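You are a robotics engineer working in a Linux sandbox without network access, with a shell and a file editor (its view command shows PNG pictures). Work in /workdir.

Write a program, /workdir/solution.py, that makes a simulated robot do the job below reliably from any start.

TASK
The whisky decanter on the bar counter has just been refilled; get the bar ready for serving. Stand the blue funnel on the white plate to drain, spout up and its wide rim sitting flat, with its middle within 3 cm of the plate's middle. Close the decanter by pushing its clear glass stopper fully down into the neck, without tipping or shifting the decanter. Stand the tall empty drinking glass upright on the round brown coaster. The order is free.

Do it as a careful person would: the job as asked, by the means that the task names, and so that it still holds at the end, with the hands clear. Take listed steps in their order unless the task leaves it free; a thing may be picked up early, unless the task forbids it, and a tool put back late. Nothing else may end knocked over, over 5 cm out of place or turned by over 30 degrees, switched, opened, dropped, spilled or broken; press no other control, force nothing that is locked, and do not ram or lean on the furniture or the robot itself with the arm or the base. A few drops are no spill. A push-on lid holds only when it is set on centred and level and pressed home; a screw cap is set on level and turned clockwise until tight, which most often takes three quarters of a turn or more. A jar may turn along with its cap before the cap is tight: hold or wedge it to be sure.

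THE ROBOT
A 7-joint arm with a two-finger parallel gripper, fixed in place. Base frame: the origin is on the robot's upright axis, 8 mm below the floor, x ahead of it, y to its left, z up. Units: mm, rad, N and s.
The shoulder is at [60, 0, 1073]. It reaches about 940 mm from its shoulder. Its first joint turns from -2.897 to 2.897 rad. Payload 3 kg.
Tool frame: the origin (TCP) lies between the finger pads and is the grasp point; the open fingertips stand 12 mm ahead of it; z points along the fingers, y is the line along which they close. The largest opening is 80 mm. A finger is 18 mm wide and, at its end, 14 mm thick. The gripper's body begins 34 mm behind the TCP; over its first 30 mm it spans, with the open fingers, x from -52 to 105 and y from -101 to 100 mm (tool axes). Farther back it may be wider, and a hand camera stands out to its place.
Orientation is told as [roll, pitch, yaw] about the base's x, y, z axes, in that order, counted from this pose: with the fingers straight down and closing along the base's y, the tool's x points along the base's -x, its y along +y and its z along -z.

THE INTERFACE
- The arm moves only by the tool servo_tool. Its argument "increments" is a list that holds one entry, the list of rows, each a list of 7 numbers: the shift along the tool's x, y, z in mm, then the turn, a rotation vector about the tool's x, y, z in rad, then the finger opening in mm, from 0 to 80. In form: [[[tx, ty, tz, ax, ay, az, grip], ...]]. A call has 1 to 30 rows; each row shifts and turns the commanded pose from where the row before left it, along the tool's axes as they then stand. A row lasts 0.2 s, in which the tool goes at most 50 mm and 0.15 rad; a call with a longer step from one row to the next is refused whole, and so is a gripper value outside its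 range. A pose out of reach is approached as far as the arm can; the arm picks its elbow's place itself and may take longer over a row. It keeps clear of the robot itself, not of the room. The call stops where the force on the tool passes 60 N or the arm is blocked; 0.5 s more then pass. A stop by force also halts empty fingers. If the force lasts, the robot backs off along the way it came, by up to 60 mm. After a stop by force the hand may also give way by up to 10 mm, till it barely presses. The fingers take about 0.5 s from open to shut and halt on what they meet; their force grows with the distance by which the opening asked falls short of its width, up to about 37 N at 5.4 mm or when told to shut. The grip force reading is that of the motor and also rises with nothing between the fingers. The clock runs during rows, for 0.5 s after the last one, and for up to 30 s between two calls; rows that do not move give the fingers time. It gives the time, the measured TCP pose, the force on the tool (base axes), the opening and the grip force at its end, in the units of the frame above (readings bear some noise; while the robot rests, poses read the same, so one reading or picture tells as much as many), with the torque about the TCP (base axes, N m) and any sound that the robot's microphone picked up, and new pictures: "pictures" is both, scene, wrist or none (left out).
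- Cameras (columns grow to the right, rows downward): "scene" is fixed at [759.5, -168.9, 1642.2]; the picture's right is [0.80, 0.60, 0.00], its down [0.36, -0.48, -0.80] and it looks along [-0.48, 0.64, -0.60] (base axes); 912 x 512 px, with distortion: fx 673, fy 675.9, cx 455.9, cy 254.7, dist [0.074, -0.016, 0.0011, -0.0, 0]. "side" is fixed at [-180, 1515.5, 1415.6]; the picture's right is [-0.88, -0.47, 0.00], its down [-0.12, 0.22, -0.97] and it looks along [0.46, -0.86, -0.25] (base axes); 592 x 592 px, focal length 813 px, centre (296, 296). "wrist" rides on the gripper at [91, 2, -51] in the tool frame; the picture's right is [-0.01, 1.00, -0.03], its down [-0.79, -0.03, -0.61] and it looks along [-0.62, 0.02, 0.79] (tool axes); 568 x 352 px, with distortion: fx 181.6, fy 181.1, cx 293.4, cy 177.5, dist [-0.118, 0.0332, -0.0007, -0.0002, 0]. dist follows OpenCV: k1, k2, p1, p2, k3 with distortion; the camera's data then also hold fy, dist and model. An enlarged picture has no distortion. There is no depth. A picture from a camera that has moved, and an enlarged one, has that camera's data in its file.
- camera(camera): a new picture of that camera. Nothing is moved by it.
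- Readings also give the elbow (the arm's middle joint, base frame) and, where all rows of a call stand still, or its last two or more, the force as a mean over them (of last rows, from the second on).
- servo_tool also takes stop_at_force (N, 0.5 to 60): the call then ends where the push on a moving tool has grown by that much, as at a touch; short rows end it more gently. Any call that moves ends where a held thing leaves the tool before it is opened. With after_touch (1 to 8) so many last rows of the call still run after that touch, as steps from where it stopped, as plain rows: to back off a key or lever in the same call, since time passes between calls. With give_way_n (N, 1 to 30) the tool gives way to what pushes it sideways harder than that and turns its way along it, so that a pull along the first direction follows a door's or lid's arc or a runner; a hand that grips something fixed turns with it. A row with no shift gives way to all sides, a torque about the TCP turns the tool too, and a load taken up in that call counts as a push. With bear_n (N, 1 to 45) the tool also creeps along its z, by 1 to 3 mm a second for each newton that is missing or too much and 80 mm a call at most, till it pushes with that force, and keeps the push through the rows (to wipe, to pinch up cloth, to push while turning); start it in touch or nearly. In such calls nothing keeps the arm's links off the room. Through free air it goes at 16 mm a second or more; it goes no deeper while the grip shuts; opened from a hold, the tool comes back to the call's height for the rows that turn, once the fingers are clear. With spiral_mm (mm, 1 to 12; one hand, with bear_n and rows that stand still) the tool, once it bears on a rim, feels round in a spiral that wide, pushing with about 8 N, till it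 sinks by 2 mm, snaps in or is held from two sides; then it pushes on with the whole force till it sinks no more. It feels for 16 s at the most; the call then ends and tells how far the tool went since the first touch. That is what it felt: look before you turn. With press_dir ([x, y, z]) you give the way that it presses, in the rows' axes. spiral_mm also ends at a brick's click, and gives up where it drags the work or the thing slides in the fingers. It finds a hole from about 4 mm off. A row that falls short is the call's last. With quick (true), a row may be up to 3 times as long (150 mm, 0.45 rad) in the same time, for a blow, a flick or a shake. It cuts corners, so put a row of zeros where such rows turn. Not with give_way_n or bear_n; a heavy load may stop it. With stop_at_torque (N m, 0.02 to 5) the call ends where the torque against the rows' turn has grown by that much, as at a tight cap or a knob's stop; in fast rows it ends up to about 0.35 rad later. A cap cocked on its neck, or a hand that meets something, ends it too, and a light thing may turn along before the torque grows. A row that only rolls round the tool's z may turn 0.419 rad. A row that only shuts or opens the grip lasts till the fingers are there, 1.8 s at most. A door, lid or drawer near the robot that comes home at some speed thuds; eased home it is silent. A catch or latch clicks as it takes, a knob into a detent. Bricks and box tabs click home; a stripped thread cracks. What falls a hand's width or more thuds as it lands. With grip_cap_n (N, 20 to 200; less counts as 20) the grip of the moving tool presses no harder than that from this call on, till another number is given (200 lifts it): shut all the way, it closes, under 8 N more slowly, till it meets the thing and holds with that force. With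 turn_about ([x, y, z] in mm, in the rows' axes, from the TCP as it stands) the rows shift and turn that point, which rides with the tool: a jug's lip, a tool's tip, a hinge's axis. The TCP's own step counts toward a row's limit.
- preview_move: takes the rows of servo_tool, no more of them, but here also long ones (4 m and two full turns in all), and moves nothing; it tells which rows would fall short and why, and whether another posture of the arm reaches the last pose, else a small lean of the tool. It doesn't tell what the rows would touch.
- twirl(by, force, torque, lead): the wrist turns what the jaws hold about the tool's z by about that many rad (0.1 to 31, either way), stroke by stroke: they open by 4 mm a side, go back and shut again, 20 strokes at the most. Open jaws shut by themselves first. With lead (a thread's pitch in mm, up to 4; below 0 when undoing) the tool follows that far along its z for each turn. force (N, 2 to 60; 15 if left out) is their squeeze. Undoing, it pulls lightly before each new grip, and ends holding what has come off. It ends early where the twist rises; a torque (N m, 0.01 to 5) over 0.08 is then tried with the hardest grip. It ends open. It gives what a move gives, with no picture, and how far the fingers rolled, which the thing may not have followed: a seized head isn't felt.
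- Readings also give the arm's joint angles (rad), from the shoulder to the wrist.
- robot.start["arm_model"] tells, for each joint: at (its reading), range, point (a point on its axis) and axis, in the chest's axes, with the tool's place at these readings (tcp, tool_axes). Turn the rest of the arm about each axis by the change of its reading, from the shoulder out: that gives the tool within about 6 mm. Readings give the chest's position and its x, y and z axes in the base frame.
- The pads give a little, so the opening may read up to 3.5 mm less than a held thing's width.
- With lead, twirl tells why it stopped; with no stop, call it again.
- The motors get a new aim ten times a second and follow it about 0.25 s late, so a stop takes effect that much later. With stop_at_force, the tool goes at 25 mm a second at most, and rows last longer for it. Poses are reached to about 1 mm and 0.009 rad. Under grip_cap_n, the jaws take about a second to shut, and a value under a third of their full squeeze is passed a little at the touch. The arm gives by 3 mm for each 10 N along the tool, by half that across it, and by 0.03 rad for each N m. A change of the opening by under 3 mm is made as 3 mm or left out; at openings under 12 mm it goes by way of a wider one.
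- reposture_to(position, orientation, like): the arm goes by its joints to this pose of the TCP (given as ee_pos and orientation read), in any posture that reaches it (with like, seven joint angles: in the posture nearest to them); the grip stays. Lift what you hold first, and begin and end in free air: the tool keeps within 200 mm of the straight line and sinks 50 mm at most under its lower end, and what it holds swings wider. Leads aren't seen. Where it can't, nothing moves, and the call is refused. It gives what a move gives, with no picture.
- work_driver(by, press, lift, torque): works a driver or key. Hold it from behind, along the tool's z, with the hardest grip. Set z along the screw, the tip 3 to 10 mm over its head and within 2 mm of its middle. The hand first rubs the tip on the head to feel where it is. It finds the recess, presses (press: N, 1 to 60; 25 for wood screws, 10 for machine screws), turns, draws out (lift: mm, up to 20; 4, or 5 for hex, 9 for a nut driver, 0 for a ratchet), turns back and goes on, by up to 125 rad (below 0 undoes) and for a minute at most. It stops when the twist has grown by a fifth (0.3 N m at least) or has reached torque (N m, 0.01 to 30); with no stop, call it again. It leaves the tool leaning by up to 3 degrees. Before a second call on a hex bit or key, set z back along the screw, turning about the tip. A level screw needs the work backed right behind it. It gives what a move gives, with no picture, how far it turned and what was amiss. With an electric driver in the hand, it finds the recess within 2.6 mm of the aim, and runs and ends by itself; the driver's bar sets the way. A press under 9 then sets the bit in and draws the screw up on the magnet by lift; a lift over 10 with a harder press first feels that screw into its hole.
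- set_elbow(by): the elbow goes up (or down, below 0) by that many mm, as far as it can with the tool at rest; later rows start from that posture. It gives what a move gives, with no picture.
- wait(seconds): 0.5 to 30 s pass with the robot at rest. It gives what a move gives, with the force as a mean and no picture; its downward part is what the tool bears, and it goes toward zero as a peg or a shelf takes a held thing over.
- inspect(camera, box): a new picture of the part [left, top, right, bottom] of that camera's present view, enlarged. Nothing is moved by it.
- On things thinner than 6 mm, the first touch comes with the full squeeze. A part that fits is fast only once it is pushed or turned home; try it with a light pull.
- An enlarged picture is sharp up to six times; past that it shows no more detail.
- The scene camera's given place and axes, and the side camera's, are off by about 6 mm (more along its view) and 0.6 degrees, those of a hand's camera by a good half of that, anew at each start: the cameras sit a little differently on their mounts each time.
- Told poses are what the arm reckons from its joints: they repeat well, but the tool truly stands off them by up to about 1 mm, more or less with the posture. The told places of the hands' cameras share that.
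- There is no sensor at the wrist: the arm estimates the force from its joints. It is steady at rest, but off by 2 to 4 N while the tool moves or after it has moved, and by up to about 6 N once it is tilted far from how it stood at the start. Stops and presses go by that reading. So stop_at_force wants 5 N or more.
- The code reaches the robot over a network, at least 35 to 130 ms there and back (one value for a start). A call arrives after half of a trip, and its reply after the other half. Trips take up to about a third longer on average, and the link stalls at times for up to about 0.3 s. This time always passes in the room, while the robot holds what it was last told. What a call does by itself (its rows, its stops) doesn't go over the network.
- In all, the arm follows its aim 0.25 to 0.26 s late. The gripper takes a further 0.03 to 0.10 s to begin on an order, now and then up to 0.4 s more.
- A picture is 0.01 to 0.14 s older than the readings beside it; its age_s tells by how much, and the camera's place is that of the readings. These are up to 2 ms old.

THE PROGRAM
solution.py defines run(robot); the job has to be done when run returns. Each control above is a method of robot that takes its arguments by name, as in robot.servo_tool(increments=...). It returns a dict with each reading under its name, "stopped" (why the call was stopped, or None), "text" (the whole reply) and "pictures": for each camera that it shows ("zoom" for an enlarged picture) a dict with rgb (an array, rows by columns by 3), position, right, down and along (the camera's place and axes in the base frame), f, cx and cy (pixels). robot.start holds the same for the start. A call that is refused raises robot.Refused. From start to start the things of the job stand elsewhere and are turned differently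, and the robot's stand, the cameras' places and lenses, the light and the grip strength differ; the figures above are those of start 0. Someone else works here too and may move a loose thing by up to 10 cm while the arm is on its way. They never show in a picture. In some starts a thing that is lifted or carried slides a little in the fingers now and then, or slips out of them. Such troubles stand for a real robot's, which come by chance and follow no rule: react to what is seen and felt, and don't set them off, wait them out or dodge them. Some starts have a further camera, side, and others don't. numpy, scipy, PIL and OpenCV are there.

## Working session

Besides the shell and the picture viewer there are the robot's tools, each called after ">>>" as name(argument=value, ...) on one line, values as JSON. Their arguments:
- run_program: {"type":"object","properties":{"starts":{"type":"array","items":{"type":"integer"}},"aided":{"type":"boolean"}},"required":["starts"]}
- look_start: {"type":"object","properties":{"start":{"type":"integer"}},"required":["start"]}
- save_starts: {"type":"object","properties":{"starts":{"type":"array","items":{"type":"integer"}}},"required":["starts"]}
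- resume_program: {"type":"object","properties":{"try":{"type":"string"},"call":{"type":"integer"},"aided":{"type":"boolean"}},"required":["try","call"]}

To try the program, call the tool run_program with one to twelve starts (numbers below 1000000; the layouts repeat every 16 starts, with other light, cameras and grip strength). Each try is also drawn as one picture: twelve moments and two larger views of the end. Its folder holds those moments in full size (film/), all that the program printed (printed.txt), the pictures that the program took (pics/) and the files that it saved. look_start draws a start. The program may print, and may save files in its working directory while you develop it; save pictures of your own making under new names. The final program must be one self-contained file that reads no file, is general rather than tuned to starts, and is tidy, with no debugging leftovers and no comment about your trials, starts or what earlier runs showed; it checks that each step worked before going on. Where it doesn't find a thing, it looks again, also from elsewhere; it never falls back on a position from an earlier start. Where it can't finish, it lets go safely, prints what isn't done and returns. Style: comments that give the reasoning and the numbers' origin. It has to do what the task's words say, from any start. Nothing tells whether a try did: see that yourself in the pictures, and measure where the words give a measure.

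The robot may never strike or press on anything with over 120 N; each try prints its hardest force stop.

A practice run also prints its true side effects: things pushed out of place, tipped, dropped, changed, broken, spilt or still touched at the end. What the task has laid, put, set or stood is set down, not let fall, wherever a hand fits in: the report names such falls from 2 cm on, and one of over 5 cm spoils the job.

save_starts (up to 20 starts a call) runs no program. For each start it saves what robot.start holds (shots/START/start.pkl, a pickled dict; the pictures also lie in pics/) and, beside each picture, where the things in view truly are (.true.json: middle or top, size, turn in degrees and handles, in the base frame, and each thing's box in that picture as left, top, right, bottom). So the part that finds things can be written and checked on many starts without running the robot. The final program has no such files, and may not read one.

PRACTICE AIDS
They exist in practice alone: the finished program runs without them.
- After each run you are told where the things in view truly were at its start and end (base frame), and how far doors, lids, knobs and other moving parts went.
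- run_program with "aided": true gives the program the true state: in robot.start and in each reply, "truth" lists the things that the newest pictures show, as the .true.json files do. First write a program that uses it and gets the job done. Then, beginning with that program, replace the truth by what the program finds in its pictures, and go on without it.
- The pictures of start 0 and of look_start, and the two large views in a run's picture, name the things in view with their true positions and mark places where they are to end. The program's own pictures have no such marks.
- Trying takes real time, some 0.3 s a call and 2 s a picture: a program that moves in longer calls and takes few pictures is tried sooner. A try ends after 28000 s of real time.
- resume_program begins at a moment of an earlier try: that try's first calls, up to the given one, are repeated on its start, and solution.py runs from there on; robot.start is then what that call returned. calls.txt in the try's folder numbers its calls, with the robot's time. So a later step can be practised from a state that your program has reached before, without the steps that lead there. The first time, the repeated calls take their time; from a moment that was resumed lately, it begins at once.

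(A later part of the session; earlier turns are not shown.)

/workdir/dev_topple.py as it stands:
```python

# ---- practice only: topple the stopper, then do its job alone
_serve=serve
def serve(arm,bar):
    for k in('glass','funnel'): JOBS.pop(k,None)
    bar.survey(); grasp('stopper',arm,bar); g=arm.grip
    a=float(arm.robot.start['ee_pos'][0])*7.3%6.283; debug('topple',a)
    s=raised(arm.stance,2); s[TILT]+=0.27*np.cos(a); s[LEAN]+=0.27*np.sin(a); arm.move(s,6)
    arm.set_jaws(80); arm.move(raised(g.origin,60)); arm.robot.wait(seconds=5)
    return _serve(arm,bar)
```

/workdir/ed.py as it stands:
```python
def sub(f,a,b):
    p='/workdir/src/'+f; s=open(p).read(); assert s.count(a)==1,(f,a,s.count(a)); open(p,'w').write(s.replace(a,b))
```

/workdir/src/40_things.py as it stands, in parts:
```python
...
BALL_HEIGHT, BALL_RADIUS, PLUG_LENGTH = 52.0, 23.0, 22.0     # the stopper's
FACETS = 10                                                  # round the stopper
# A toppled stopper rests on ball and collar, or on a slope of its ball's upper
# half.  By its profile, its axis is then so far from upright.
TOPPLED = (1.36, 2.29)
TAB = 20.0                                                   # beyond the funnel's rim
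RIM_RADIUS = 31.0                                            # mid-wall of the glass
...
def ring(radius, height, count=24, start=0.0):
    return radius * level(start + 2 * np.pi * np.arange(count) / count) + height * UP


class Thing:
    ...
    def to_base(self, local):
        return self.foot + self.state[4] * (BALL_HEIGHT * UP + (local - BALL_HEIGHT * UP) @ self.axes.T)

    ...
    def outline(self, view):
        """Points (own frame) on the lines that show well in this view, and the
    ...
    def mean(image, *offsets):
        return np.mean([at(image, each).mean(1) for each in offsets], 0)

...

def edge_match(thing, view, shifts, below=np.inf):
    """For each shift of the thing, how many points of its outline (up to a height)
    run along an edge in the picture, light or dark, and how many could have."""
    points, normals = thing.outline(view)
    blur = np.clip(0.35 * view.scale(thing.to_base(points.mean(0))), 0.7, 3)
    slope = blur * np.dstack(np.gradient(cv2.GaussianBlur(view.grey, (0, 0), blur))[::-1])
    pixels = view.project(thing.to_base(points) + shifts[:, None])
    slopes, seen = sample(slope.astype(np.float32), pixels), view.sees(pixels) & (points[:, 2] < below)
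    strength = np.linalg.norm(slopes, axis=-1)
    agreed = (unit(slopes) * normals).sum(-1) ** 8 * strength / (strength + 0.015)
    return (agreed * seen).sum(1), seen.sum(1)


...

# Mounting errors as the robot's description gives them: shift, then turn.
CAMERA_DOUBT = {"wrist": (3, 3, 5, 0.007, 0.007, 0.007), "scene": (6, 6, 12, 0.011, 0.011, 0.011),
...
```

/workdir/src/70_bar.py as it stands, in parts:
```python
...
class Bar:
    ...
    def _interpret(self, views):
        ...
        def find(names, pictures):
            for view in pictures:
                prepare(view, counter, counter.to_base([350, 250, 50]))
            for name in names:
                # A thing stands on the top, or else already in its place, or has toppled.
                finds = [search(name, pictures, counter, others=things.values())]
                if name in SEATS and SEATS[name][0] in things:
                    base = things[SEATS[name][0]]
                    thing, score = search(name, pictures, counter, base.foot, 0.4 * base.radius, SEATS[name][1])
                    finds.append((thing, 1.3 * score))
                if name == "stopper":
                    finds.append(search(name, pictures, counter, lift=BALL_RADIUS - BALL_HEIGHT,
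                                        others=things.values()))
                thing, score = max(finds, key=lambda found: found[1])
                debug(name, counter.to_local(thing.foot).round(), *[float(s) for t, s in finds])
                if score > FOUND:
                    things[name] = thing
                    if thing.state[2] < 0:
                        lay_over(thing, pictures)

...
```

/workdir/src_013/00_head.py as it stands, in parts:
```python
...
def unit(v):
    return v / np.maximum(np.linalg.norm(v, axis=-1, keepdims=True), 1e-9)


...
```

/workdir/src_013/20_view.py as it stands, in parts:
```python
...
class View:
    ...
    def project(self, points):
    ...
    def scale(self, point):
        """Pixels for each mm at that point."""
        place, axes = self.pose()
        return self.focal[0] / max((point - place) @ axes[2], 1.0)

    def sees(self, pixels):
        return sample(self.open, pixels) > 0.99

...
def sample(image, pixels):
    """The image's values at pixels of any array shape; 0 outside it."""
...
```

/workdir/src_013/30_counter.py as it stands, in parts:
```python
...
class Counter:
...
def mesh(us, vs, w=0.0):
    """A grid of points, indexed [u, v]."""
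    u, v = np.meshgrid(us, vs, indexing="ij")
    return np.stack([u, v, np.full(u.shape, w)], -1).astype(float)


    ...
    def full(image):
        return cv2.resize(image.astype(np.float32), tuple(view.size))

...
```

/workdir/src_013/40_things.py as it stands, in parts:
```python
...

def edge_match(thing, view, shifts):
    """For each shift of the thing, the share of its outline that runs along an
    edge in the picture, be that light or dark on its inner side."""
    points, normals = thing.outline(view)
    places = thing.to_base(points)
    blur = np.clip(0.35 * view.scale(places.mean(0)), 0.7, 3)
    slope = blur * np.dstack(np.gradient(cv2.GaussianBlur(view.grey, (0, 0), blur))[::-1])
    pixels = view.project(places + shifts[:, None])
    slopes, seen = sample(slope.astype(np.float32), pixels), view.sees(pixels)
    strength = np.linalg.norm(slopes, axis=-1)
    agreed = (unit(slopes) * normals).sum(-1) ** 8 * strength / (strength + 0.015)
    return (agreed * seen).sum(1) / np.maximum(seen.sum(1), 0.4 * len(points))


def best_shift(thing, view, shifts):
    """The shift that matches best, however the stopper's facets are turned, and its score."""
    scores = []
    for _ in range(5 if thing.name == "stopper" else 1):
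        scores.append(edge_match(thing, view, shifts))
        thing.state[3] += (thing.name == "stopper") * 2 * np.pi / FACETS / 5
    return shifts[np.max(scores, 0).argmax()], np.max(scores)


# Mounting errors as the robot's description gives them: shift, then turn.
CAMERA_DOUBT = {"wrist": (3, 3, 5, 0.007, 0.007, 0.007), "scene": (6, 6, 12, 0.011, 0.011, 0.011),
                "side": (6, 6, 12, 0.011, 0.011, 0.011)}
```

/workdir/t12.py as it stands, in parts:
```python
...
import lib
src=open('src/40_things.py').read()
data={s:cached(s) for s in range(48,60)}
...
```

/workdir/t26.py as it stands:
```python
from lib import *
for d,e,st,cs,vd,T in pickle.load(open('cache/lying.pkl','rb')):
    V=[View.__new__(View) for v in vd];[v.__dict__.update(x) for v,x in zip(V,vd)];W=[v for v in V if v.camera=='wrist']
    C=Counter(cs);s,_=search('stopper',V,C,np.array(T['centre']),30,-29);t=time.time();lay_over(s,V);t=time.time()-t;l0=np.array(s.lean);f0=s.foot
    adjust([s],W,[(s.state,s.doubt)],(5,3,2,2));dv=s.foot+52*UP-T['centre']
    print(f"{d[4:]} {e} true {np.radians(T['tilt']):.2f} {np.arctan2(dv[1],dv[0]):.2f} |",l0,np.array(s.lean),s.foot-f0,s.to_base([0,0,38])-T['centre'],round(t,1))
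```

```bash
cd /workdir && python3 - <<'E'
from ed import sub
s=open('src/40_things.py').read()
a=s.index('def edge_match');b=s.index('# Mounting errors as')
s=s[:a]+'''def edge_match(thing, view, shifts):
    """For each shift of the thing and each point of its outline: how strong an edge
    the picture has there, light or dark, and how well it runs along (both 0 to 1),
    whether the point is in sight, and its height on the thing."""
    points, normals = thing.outline(view)
    places = thing.to_base(points)
    blur = np.clip(0.35 * view.scale(places.mean(0)), 0.7, 3)
    slope = blur * np.dstack(np.gradient(cv2.GaussianBlur(view.grey, (0, 0), blur))[::-1])
    pixels = view.project(places + shifts[:, None])
    slopes, seen = sample(slope.astype(np.float32), pixels), view.sees(pixels)
    strength = np.linalg.norm(slopes, axis=-1)
    return seen * strength / (strength + 0.015), (unit(slopes) * normals).sum(-1) ** 8, seen, points[:, 2]


def best_shift(thing, view, shifts):
    """The shift that matches best, however the stopper's facets are turned, and the
    share of the outline that it matches.  A mere scrap of outline doesn't count in full."""
    scores = []
    for _ in range(5 if thing.name == "stopper" else 1):
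        strength, along, seen, _ = edge_match(thing, view, shifts)
        scores.append((strength * along).mean(1) / np.maximum(seen.mean(1), 0.4))
        thing.state[3] += (thing.name == "stopper") * 2 * np.pi / FACETS / 5
    return shifts[np.max(scores, 0).argmax()], np.max(scores)


def lay_over(stopper, views):
    """Lays a toppled stopper so that its plug and collar match the pictures."""
    shifts = mesh((-4, -2, 0, 2, 4), (-4, -2, 0, 2, 4)).reshape(-1, 3)

    def match(lean):
        stopper.state[5:], total = lean, 0
        for view in views:
            strength, along, _, heights = edge_match(stopper, view, shifts)
            total += (strength * (along - 0.27))[:, heights < 33].sum(1)    # 0.27 is the mean by chance
        return total.max()

    stopper.state[5:] = max(np.vstack([ring(lean, 0, 36) for lean in TOPPLED])[:, :2], key=match)


'''+s[b:]
open('src/40_things.py','w').write(s)
E
python3 t26.py
```

```text
start76 60 true 1.36 -3.01 | [ 1.36 -2.97] [ 1.4  -2.96] [-2.27 -0.92  0.  ] [-0.65  0.55 -2.11] 1.9
start76 92 true 1.36 -2.29 | [ 1.36 -2.27] [ 1.34 -2.3 ] [-0.06  0.6   0.  ] [ 0.16 -0.05 -2.26] 1.8
start76 123 true 1.36 -2.38 | [ 1.36 -2.27] [ 1.37 -2.34] [ 0.08 -0.52  0.  ] [-0.23  0.4  -1.14] 1.8
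start83 59 true 2.29 1.66 | [2.29 1.75] [2.31 1.74] [-0.68  3.89  0.  ] [ 0.8  -0.19 -2.27] 1.8
start83 82 true 2.29 1.73 | [2.29 1.75] [2.27 1.77] [-1.5   4.11  0.  ] [ 0.35  0.78 -2.65] 1.8
start85 61 true 1.36 1.43 | [1.36 1.57] [1.36 1.56] [-1.47  1.71  0.  ] [ 1.87  0.48 -0.39] 1.7
start88 61 true 1.36 -1.66 | [ 1.36 -1.57] [ 1.35 -1.59] [ 0.33 -4.71  0.  ] [-1.23 -3.08  0.01] 1.8
start88 85 true 1.36 -1.70 | [ 1.36 -1.57] [ 1.34 -1.59] [ 0.26 -4.65  0.  ] [-1.82 -2.53  0.02] 1.8
```

```bash
cd /workdir && grep -n "def lay_over" -A3 src/40_things.py && python3 - <<'E'
from ed import sub
sub('40_things.py','''# half.  By its profile, its axis is then so far from upright.
TOPPLED = (1.36, 2.29)
''','''# half.  By its profile, its axis then leans so far and its ball lies so much lower.
TOPPLED_LEANS, TOPPLED_DROP = (1.36, 2.29), 27.0
''')
sub('40_things.py','for lean in TOPPLED]','for lean in TOPPLED_LEANS]')
sub('70_bar.py','''lift=BALL_RADIUS - BALL_HEIGHT,
                                        others''','''lift=-TOPPLED_DROP, others''')
E
sed -i 's/raised(arm.stance,2)/raised(arm.stance,5)/; s/0\.27/0.24/g' dev_topple.py; sh build.sh && cat dev_topple.py >> solution.py
```

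```text
317:def lay_over(stopper, views):
318-    """Lays a toppled stopper so that its plug and collar match the pictures."""
319-    shifts = mesh((-4, -2, 0, 2, 4), (-4, -2, 0, 2, 4)).reshape(-1, 3)
320-
1594 solution.py
```

>>> run_program(starts=[83,88,76,80,82,87], aided=true)

```text
start 83: the program ran to its end; ended at 571 s after 280 calls; force stops 0; side effects: decanter/cap tipped; picture: runs/015_start83/film.png
truly, at the start (base frame, mm): funnel middle [410.0, 299.0, 976.0], turned -24.0 degrees; side plate middle [237.0, 559.0, 923.0], turned 32.0 degrees; crystal decanter middle [498.0, 171.0, 1017.0], turned -140.0 degrees; highball glass middle [487.0, 546.0, 986.0], turned 135.0 degrees; coaster middle [344.0, 742.0, 917.0], turned -161.0 degrees
truly, at the end (base frame, mm): funnel middle [410.0, 299.0, 976.0], turned -24.0 degrees; side plate middle [237.0, 559.0, 923.0], turned 32.0 degrees; crystal decanter middle [498.0, 171.0, 1017.0], turned -140.0 degrees; highball glass middle [487.0, 546.0, 986.0], turned 135.0 degrees; coaster middle [344.0, 742.0, 917.0], turned -161.0 degrees; decanter stopper middle [553.0, 252.0, 946.0], turned 0.0 degrees
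truly, parts that move: left bar cabinet drawer slides from 0 (shut) to 408 (open) mm: 0 at the start, 0 to 0 on the way, 0 at the end; middle bar cabinet drawer slides from 0 (shut) to 334 (open) mm: 0 at the start, 0 to 0 on the way, 0 at the end
Looking again, because the decanter is no longer where it was.
Looking again, because the decanter is no longer where it was.
Looking again, because the decanter is no longer where it was.
Looking again, because the decanter is no longer where it was.
Not done: the stopper is not in its place at the decanter.

start 88: the program ran to its end; ended at 265 s after 157 calls; force stops 0; side effects: decanter/cap tipped; picture: runs/015_start88/film.png
truly, at the start (base frame, mm): funnel middle [246.0, 412.0, 979.0], turned 141.0 degrees; side plate middle [69.0, 667.0, 926.0], turned -48.0 degrees; crystal decanter middle [389.0, 294.0, 1020.0], turned -180.0 degrees; highball glass middle [407.0, 610.0, 989.0], turned 143.0 degrees; coaster middle [393.0, 815.0, 920.0], turned 69.0 degrees
truly, at the end (base frame, mm): funnel middle [246.0, 412.0, 979.0], turned 141.0 degrees; side plate middle [69.0, 667.0, 926.0], turned -48.0 degrees; crystal decanter middle [389.0, 294.0, 1020.0], turned -180.0 degrees; highball glass middle [407.0, 610.0, 989.0], turned 143.0 degrees; coaster middle [393.0, 815.0, 920.0], turned 69.0 degrees; drink can middle [588.0, 366.0, 977.0], turned 148.0 degrees; whisky tumbler middle [482.0, 587.0, 1453.0], turned -41.0 degrees
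truly, parts that move: left bar cabinet drawer slides from 0 (shut) to 408 (open) mm: 0 at the start, 0 to 0 on the way, 0 at the end
Looking again, because there is no room for the hand at the stopper.
Looking again, because there is no room for the hand at the stopper.
Looking again, because there is no room for the hand at the stopper.
Looking again, because there is no room for the hand at the stopper.
Not done: the stopper is not in its place at the decanter.

start 76: the program ran to its end; ended at 227 s after 114 calls; force stops 0; side effects: none; picture: runs/015_start76/film.png
truly, at the start (base frame, mm): funnel middle [514.0, 135.0, 985.0], turned 114.0 degrees; side plate middle [588.0, 384.0, 933.0], turned -146.0 degrees; crystal decanter middle [533.0, -53.0, 1027.0], turned 65.0 degrees; highball glass middle [740.0, 183.0, 996.0], turned 86.0 degrees; coaster middle [864.0, 290.0, 926.0], turned -170.0 degrees
truly, at the end (base frame, mm): funnel middle [514.0, 135.0, 985.0], turned 114.0 degrees; side plate middle [588.0, 384.0, 933.0], turned -146.0 degrees; crystal decanter middle [534.0, -52.0, 1027.0], turned 65.0 degrees; highball glass middle [740.0, 183.0, 996.0], turned 86.0 degrees; coaster middle [864.0, 290.0, 926.0], turned -170.0 degrees; decanter stopper middle [534.0, -52.0, 1146.0], turned 118.0 degrees
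truly, parts that move: left bar cabinet drawer slides from 0 (shut) to 408 (open) mm: 0 at the start, 0 to 0 on the way, 0 at the end; middle bar cabinet drawer slides from 0 (shut) to 334 (open) mm: 60.3 at the start, 60.3 to 60.3 on the way, 60.3 at the end
The bar is ready.

start 80: the program crashed; ended at 107 s after 61 calls; force stops 0; side effects: decanter/cap tipped; picture: runs/015_start80/film.png
truly, at the start (base frame, mm): funnel middle [325.0, 342.0, 985.0], turned -136.0 degrees; side plate middle [244.0, 553.0, 932.0], turned 112.0 degrees; crystal decanter middle [447.0, 209.0, 1026.0], turned -73.0 degrees; highball glass middle [479.0, 551.0, 995.0], turned -47.0 degrees; coaster middle [576.0, 670.0, 926.0], turned 151.0 degrees; whisky tumbler middle [491.0, 591.0, 1460.0], turned -55.0 degrees; whisky tumbler middle [418.0, 679.0, 1460.0], turned -40.0 degrees; decanter stopper middle [509.0, 356.0, 960.0], turned -11.0 degrees
truly, at the end (base frame, mm): funnel middle [325.0, 342.0, 985.0], turned -136.0 degrees; side plate middle [244.0, 553.0, 932.0], turned 112.0 degrees; crystal decanter middle [447.0, 209.0, 1026.0], turned -73.0 degrees; highball glass middle [479.0, 551.0, 995.0], turned -47.0 degrees; coaster middle [576.0, 670.0, 926.0], turned 151.0 degrees; decanter stopper middle [503.0, 328.0, 944.0], turned -62.0 degrees
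truly, parts that move: left bar cabinet drawer slides from 0 (shut) to 408 (open) mm: 0 at the start, 0 to 0 on the way, 0 at the end
solution.py:690: RuntimeWarning: Mean of empty slice.
  blur = np.clip(0.35 * view.scale(places.mean(0)), 0.7, 3)
  ret = um.true_divide(
Traceback (most recent call last):
  File "solution.py", line 1592, in run
    try: _run(_L)
         ~~~~^^^^
  File "solution.py", line 1551, in run
    left = serve(arm, Bar(arm, Eyes(robot, arm)))
  File "solution.py", line 1604, in serve
    return _serve(arm,bar)
  File "solution.py", line 1532, in serve
    bar.survey()
    ~~~~~~~~~~^^
  File "solution.py", line 1241, in survey
    self._interpret(self._tour(aside))
    ~~~~~~~~~~~~~~~^^^^^^^^^^^^^^^^^^^
  File "solution.py", line 1300, in _interpret
    find(("glass", "decanter", "stopper"), views)
    ~~~~^^^^^^^^^^^^^^^^^^^^^^^^^^^^^^^^^^^^^^^^^
  File "solution.py", line 1288, in find
    lay_over(thing, pictures)
    ~~~~~~~~^^^^^^^^^^^^^^^^^
  File "solution.py", line 720, in lay_over
    stopper.state[5:] = max(np.vstack([ring(lean, 0, 36) for lean in TOPPLED_LEANS])[:, :2], key=match)
                        ~~~^^^^^^^^^^^^^^^^^^^^^^^^^^^^^^^^^^^^^^^^^^^^^^^^^^^^^^^^^^^^^^^^^^^^^^^^^^^^
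  File "solution.py", line 716, in match
    strength, along, _, heights = edge_match(stopper, view, shifts)
                                  ~~~~~~~~~~^^^^^^^^^^^^^^^^^^^^^^^
  File "solution.py", line 691, in edge_match
    slope = blur * np.dstack(np.gradient(cv2.GaussianBlur(view.grey, (0, 0), blur))[::-1])
                                         ~~~~~~~~~~~~~~~~^^^^^^^^^^^^^^^^^^^^^^^^^
cv2.error: OpenCV(4.12.0) /io/opencv/modules/imgproc/src/smooth.dispatch.cpp:293: error: (-215:Assertion failed) ksize.width > 0 && ksize.width % 2 == 1 && ksize.height > 0 && ksize.height % 2 == 1 in function 'createGaussianKernels'

start 82: the program ran to its end; ended at 300 s after 179 calls; force stops 0; side effects: decanter/cap tipped; picture: runs/015_start82/film.png
truly, at the start (base frame, mm): funnel middle [333.0, 453.0, 974.0], turned 65.0 degrees; side plate middle [204.0, 611.0, 922.0], turned -49.0 degrees; crystal decanter middle [443.0, 275.0, 1015.0], turned 89.0 degrees; highball glass middle [468.0, 569.0, 984.0], turned -58.0 degrees; coaster middle [391.0, 689.0, 915.0], turned -94.0 degrees; decanter stopper middle [554.0, 425.0, 950.0], turned -49.0 degrees
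truly, at the end (base frame, mm): 
truly, parts that move: left bar cabinet drawer slides from 0 (shut) to 408 (open) mm: 0 at the start, 0 to 0 on the way, 0 at the end
Looking again, because there is no room for the hand at the stopper.
Looking again, because the stopper is no longer where it was.
Looking again, because the arm fell short: stopped in row 12: the force on the tool changed by as much as was asked; the commanded pose now lies on the row's line, as far along as the tool got.
Looking again, because the arm fell short: stopped in row 7: the force on the tool changed by as much as was asked; the commanded pose now lies on the row's line, as far along as the tool got.
Not done: the stopper is not in its place at the decanter.

start 87: the program ran to its end; ended at 348 s after 190 calls; force stops 0; side effects: decanter/cap tipped; picture: runs/015_start87/film.png
truly, at the start (base frame, mm): funnel middle [424.0, 350.0, 968.0], turned -130.0 degrees; side plate middle [257.0, 519.0, 915.0], turned 101.0 degrees; crystal decanter middle [523.0, 220.0, 1009.0], turned -138.0 degrees; highball glass middle [471.0, 554.0, 978.0], turned 37.0 degrees; coaster middle [391.0, 790.0, 909.0], turned 167.0 degrees; whisky tumbler middle [662.0, 420.0, 1443.0], turned -42.0 degrees; whisky tumbler middle [588.0, 508.0, 1443.0], turned -47.0 degrees; whisky tumbler middle [512.0, 598.0, 1443.0], turned -56.0 degrees; decanter stopper middle [564.0, 380.0, 943.0], turned -50.0 degrees; drink can middle [666.0, 343.0, 966.0], turned 88.0 degrees
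truly, at the end (base frame, mm): funnel middle [424.0, 350.0, 968.0], turned -130.0 degrees; side plate middle [257.0, 519.0, 915.0], turned 101.0 degrees; crystal decanter middle [517.0, 227.0, 1009.0], turned -135.0 degrees; highball glass middle [471.0, 554.0, 978.0], turned 37.0 degrees; coaster middle [391.0, 790.0, 909.0], turned 167.0 degrees; decanter stopper middle [631.0, 246.0, 927.0], turned -139.0 degrees; whisky tumbler middle [662.0, 420.0, 1443.0], turned -42.0 degrees; drink can middle [666.0, 343.0, 966.0], turned 88.0 degrees
truly, parts that move: left bar cabinet drawer slides from 0 (shut) to 408 (open) mm: 0 at the start, 0 to 0 on the way, 0 at the end; middle bar cabinet drawer slides from 0 (shut) to 334 (open) mm: 0 at the start, 0 to 0 on the way, 0 at the end
Looking again, because the stopper met no neck.
Looking again, because there is no room for the hand at the stopper.
Looking again, because there is no room for the hand at the stopper.
Looking again, because there is no room for the hand at the stopper.
Not done: the stopper is not in its place at the decanter.
```

```bash
cd /workdir && ls && cat build.sh && wc -l src/*.py && cat src/00_head.py src/10_kin.py src/20_view.py
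```

```text
__pycache__
base0.py
build.sh
cache
cam.py
dev_log.py
dev_topple.py
ed.py
exp1.py
lg.py
lib.py
mont.py
pics
rep.py
room.py
runs
scores.py
shots
slides.py
solution.py
src
src_013
st.py
start0
t1.py
t10.py
t11.py
t12.py
t13.py
t14.py
t15.py
t2.py
t20.py
t21.py
t22.py
t23.py
t24.py
t25.py
t26.py
t3.py
t4.py
t5.py
t6.py
t7.py
t8.py
t9.py
tile.py
tl.py
tr.py
v
cd /workdir && cat src/[0-9]*.py dev_log.py > solution.py && python3 -m py_compile solution.py && wc -l solution.py
   43 src/00_head.py
  131 src/10_kin.py
   89 src/20_view.py
  129 src/30_counter.py
  335 src/40_things.py
   56 src/45_clutter.py
  191 src/50_plan.py
  205 src/60_robot.py
  167 src/70_bar.py
  211 src/80_jobs.py
 1557 total
"""Get the bar ready: glass on the coaster, funnel on the plate, stopper in the decanter.

The hand camera surveys the counter.  Each thing is found by matching its
shape, a solid of revolution, in several pictures at once; the same outlines
correct the cameras' mounting errors.  All else on the counter becomes a
height map that, with the wall cabinet, the moves are planned around.  Every
thing is looked at again just before it is touched and after it is let go.

Units: mm, rad, N.  Places are in the base frame unless they are called
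(u, v, w): along the counter's front edge, toward the wall, and above the top.
"""
from contextlib import suppress

import cv2
import numpy as np
from scipy import ndimage
from scipy.spatial.transform import Rotation

UP = np.array([0.0, 0.0, 1.0])


class Trouble(Exception):
    """A step did not work out; the text tells what was seen or felt."""


def unit(v):
    return v / np.maximum(np.linalg.norm(v, axis=-1, keepdims=True), 1e-9)


def level(angle):
    """Horizontal unit vectors at these angles from the x axis."""
    return np.stack([np.cos(angle), np.sin(angle), np.zeros_like(angle)], -1)


def ramp(x, low, high):
    """0 at low, 1 at high, straight between and level beyond."""
    return np.clip((x - low) / (high - low), 0, 1)


def turn(vector):
    return Rotation.from_rotvec(vector).as_matrix()


# ---------------------------------------------------------------- the arm's shape

SHOULDER = np.array([60.0, 0.0, 1073.0])
FINGERS_DOWN = np.diag([-1.0, 1.0, -1.0])    # the tool's axes at orientation 0

# Link lengths, as the points of arm_model give them.  Both long links are
# cranked at the elbow, and the last joint's axis passes beside the wrist.
UPPER_ARM, FOREARM, CRANK, WRIST_OFFSET, HAND_LENGTH = 316.0, 384.0, 82.5, 88.0, 207.2

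# Balls (x, y, z, radius) that cover the links, each in the frame that
# link_frames gives it.  The forearm bulges to its left beside the wrist.
LINK_BALLS = [
    [(0, 0, 130, 62), (0, 0, 220, 62), (82, 40, 316, 66), (82, -40, 316, 66)],
    [(0, 0, -300, 62), (0, 0, -230, 58), (0, 45, -170, 52), (0, 80, -110, 42),
     (0, 88, -55, 42), (0, 78, 0, 54), (0, 5, 0, 56)],
    [(45, 0, 0, 50), (88, 0, -36, 50), (88, 0, 10, 50), (88, 0, 55, 48), (88, 0, 88, 48)],
    # The hand, in the tool frame: body, the grip above it, the box on its
    # back, and the camera with its bracket.
    [(0, y, z, 28) for y in (-78, -39, 0, 39, 78) for z in (-60, -100)]
    + [(0, -72, -122, 30), (-32, 0, -62, 32), (55, 0, -85, 22), (98, 0, -62, 28)],
]


def axes_of(orientation):
    return Rotation.from_euler("xyz", orientation).as_matrix() @ FINGERS_DOWN


def about(axis, angle):
    """Matrices that turn about the x (0), y (1) or z (2) axis."""
    angle = np.asarray(angle, float)
    i, j = (axis + 1) % 3, (axis + 2) % 3
    m = np.zeros(angle.shape + (3, 3))
    m[..., axis, axis] = 1
    m[..., i, i] = m[..., j, j] = np.cos(angle)
    m[..., j, i] = np.sin(angle)
    m[..., i, j] = -m[..., j, i]
    return m


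def bearing(point):
    """The direction in which a point lies from the arm's upright axis."""
    point = np.asarray(point)
    return np.arctan2(point[..., 1] - SHOULDER[1], point[..., 0] - SHOULDER[0])


def hand_axes(heading, tilt, roll):
    """Fingers leaning by tilt from straight down toward heading.  At roll 0
    the camera trails under them, at roll -pi it rides on top."""
    return about(2, heading) @ about(1, -np.asarray(tilt)) @ FINGERS_DOWN @ about(2, roll)


# A stance is a tool pose in terms that suit the arm: distance from its upright
# axis, bearing, height, heading less bearing, sideways lean, tilt and roll.
RADIAL, BEARING, HEIGHT, SWING, LEAN, TILT, ROLL = range(7)


def stance_at(tcp, heading, tilt, roll):
    return np.stack(np.broadcast_arrays(
        np.linalg.norm((tcp - SHOULDER)[..., :2], axis=-1), bearing(tcp), tcp[..., 2],
        heading - bearing(tcp), 0.0, tilt, roll), -1)


def pose_of(stance):
    """The TCP and the tool's axes."""
    radial, toward, height, swing, lean, tilt, roll = np.moveaxis(stance, -1, 0)
    return (SHOULDER * (1, 1, 0) + radial[..., None] * level(toward) + height[..., None] * UP,
            about(2, toward + swing) @ about(0, lean) @ hand_axes(0, tilt, roll))


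def raised(stance, by):
    return stance + by * np.eye(7)[HEIGHT]


def link_frames(q):
    """(origin, axes) of upper arm, forearm, wrist and tool at joint angles q."""
    q = np.moveaxis(np.asarray(q, float), -1, 0)
    upper = about(2, q[0]) @ about(1, q[1]) @ about(2, q[2])
    bent = upper @ about(1, q[3])
    wrist = SHOULDER + upper @ [CRANK, 0, UPPER_ARM] + bent @ [-CRANK, 0, FOREARM]
    fore = bent @ about(2, q[4])
    head = fore @ about(1, q[5])
    tcp = wrist + head @ [-WRIST_OFFSET, 0, HAND_LENGTH]
    return [(SHOULDER + 0 * tcp, upper), (wrist, fore), (wrist, head * [-1, -1, 1]),
            (tcp, head @ about(2, q[6]))]


def finger_balls(opening):
    return [(0, side * (opening / 2 + y), z, radius) for side in (-1, 1)
            for y, z, radius in ((6, 3, 11), (13, -20, 15))]


def arm_balls(q, riders=()):
    """Middles and radii of the balls that cover the arm and the hand's body,
    and of further ones that ride in the tool frame."""
    links = LINK_BALLS[:3] + [LINK_BALLS[3] + list(riders)]
    middles = [origin[..., None, :] + np.array(balls)[:, :3] @ np.swapaxes(axes, -1, -2)
               for (origin, axes), balls in zip(link_frames(q), links)]
    return np.concatenate(middles, -2), np.concatenate(links)[:, 3]


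def posture(stance):
    """Joint angles for stances, elbow up; NaN if out of reach.  With the whole
    arm in one upright plane they have a closed form.  Newton steps then add the
    sideways part of the hand's lean, twisting the arm as little as they can."""
    tcp, axes = pose_of(stance)
    toward, zero = stance[..., BEARING], 0 * stance[..., BEARING]
    pitch = np.arctan2((axes[..., 2] * level(toward)).sum(-1), -axes[..., 2, 2])
    out = stance[..., RADIAL] - HAND_LENGTH * np.sin(pitch) - WRIST_OFFSET * np.cos(pitch)
    up = tcp[..., 2] - SHOULDER[2] + HAND_LENGTH * np.cos(pitch) - WRIST_OFFSET * np.sin(pitch)
    a, b = np.hypot(UPPER_ARM, CRANK), np.hypot(FOREARM, CRANK)
    span = np.hypot(out, up).clip(150, a + b - 2)
    rise = np.arccos((span**2 + a * a - b * b) / (2 * span * a)) + np.arctan(CRANK / UPPER_ARM)
    fall = np.arccos((span**2 + b * b - a * a) / (2 * span * b)) + np.arctan(CRANK / FOREARM)
    slope = np.arctan2(out, up)
    q = plain = np.stack([toward, slope - rise, zero, rise + fall, zero, np.pi - pitch - slope - fall,
                          stance[..., ROLL] - stance[..., SWING] * np.cos(pitch)], -1)
    lever = 300.0               # weighs a miss in rad against one in mm
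    for steps_left in (3, 2, 1, 0):
        (shoulder, upper), (wrist, fore), _, (tool, tool_axes) = link_frames(q)
        miss = np.concatenate([(tcp - tool) / lever, np.cross(tool_axes, axes, axis=-2).sum(-1) / 2], -1)
        if not steps_left:
            return np.where(np.linalg.norm(miss, axis=-1, keepdims=True) < 0.01, q, np.nan)
        pivots = np.stack([shoulder] * 3 + [shoulder + upper @ [CRANK, 0, UPPER_ARM], wrist, wrist, tool], -2)
        spins = np.stack([UP + 0 * tool, level(q[..., 0] + np.pi / 2), upper[..., 2], upper[..., 1],
                          fore[..., 2], fore[..., 1], tool_axes[..., 2]], -2)
        effect = np.concatenate([np.cross(spins, tool[..., None, :] - pivots) / lever, spins], -1)
        jacobian = np.swapaxes(effect, -1, -2)
        wanted = miss[..., None] + jacobian @ (q - plain)[..., None]
        q = plain + (effect @ np.linalg.solve(jacobian @ effect + 1e-6 * np.eye(6), wanted))[..., 0]


# ---------------------------------------------------------------- pictures

class View:
    """A picture with its camera.  `error` is shared by all views of a camera:
    how far it truly sits from its told place (shift and turn, in its own axes)."""

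    def __init__(self, camera, picture, reading, error):
        self.camera, self.error = camera, error
        self.told_place = np.array(picture["position"], float)
        self.told_axes = Rotation.from_matrix(
            [picture["right"], picture["down"], picture["along"]]).as_matrix()
        self.focal = np.array([picture["f"], picture.get("fy", picture["f"])])
        # The told centre counts from the picture's corner, not its first pixel.
        self.centre = np.array([picture["cx"], picture["cy"]]) - 0.5
        self.dist = np.array(picture.get("dist", np.zeros(5)), float)
        self.rgb = np.asarray(picture["rgb"])
        self.size = np.array(self.rgb.shape[1::-1])
        # Logarithms make contrasts independent of exposure and colour cast.
        self.log = np.log(cv2.GaussianBlur(self.rgb.astype(np.float32), (0, 0), 0.6) + 12)
        self.grey = self.log.mean(2)
        self.open = self._unhidden(reading)

    def pose(self):
        return (self.told_place + self.error[:3] @ self.told_axes,
                turn(self.error[3:]) @ self.told_axes)

    @property
    def place(self):
        return self.told_place + self.error[:3] @ self.told_axes

    def project(self, points):
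        place, axes = self.pose()
        p = (points - place) @ axes.T
        depth = np.maximum(p[..., 2], 1.0)
        x, y = p[..., 0] / depth, p[..., 1] / depth
        k1, k2, p1, p2, k3 = self.dist
        r = np.minimum(x * x + y * y, 6.0)      # the polynomial is void far outside
        gain = 1 + r * (k1 + r * (k2 + r * k3)) + 2 * np.clip(p1 * y + p2 * x, -0.1, 0.1)
        return np.stack([x * gain + p2 * r, y * gain + p1 * r], -1) * self.focal + self.centre

    def rays(self, pixels):
        """The directions in which these pixels look."""
        matrix = np.array([[self.focal[0], 0, self.centre[0]],
                           [0, self.focal[1], self.centre[1]], [0, 0, 1]])
        flat = cv2.undistortPointsIter(pixels.reshape(-1, 1, 2).astype(float), matrix, self.dist,
                                       None, None, (cv2.TERM_CRITERIA_COUNT, 20, 0))[:, 0]
        return (np.c_[flat, np.ones(len(flat))] @ self.pose()[1]).reshape(pixels.shape[:-1] + (3,))

    def scale(self, point):
        """Pixels for each mm at that point."""
        place, axes = self.pose()
        return self.focal[0] / max((point - place) @ axes[2], 1.0)

    def sees(self, pixels):
        return sample(self.open, pixels) > 0.99

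    def blank(self, mask, points):
        """Clears the mask wherever the convex body with these corners shows."""
        cv2.fillConvexPoly(mask, cv2.convexHull(self.project(points).clip(-9999, 9999).astype(np.int32)), 0)

    def _unhidden(self, reading):
        """1 where the robot itself is not in the picture."""
        mask = np.ones(self.grey.shape, np.float32)
        tcp, axes = np.array(reading["ee_pos"]), axes_of(reading["orientation"])
        half = reading["finger_gap"] / 2
        for side in (-1, 1):
            finger = [(x, side * (half + y), z) for x in (-12, 12)
                      for y, z in ((-2, 15), (17, 15), (-2, -40), (32, -40))]
            self.blank(mask, tcp + np.array(finger) @ axes.T)
        if self.camera == "wrist":
            edge = self.project(tcp + np.linspace((20, -130, -31), (20, 130, -31), 12) @ axes.T)
            cv2.fillPoly(mask, [np.vstack([edge, edge[::-1] * (1, 0) + (0, 9999)]).astype(np.int32)], 0)
        else:
            for middle, radius in zip(*arm_balls(reading["joint angles"])):
                if self.scale(middle) * radius < self.focal[0]:
                    cv2.circle(mask, self.project(middle).astype(int),
                               int(1.2 * radius * self.scale(middle)), 0, -1)
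        return mask


def sample(image, pixels):
    """The image's values at pixels of any array shape; 0 outside it."""
    flat = np.clip(pixels, -9, 9999).astype(np.float32).reshape(-1, 2)
    grid = np.vstack([flat, np.zeros((-len(flat) % 512 or 512, 2), np.float32)])
    values = cv2.remap(image, grid.reshape(-1, 512, 2), None, cv2.INTER_LINEAR)
    return values.reshape((-1,) + image.shape[2:])[:len(flat)].reshape(
        pixels.shape[:-1] + image.shape[2:])
```

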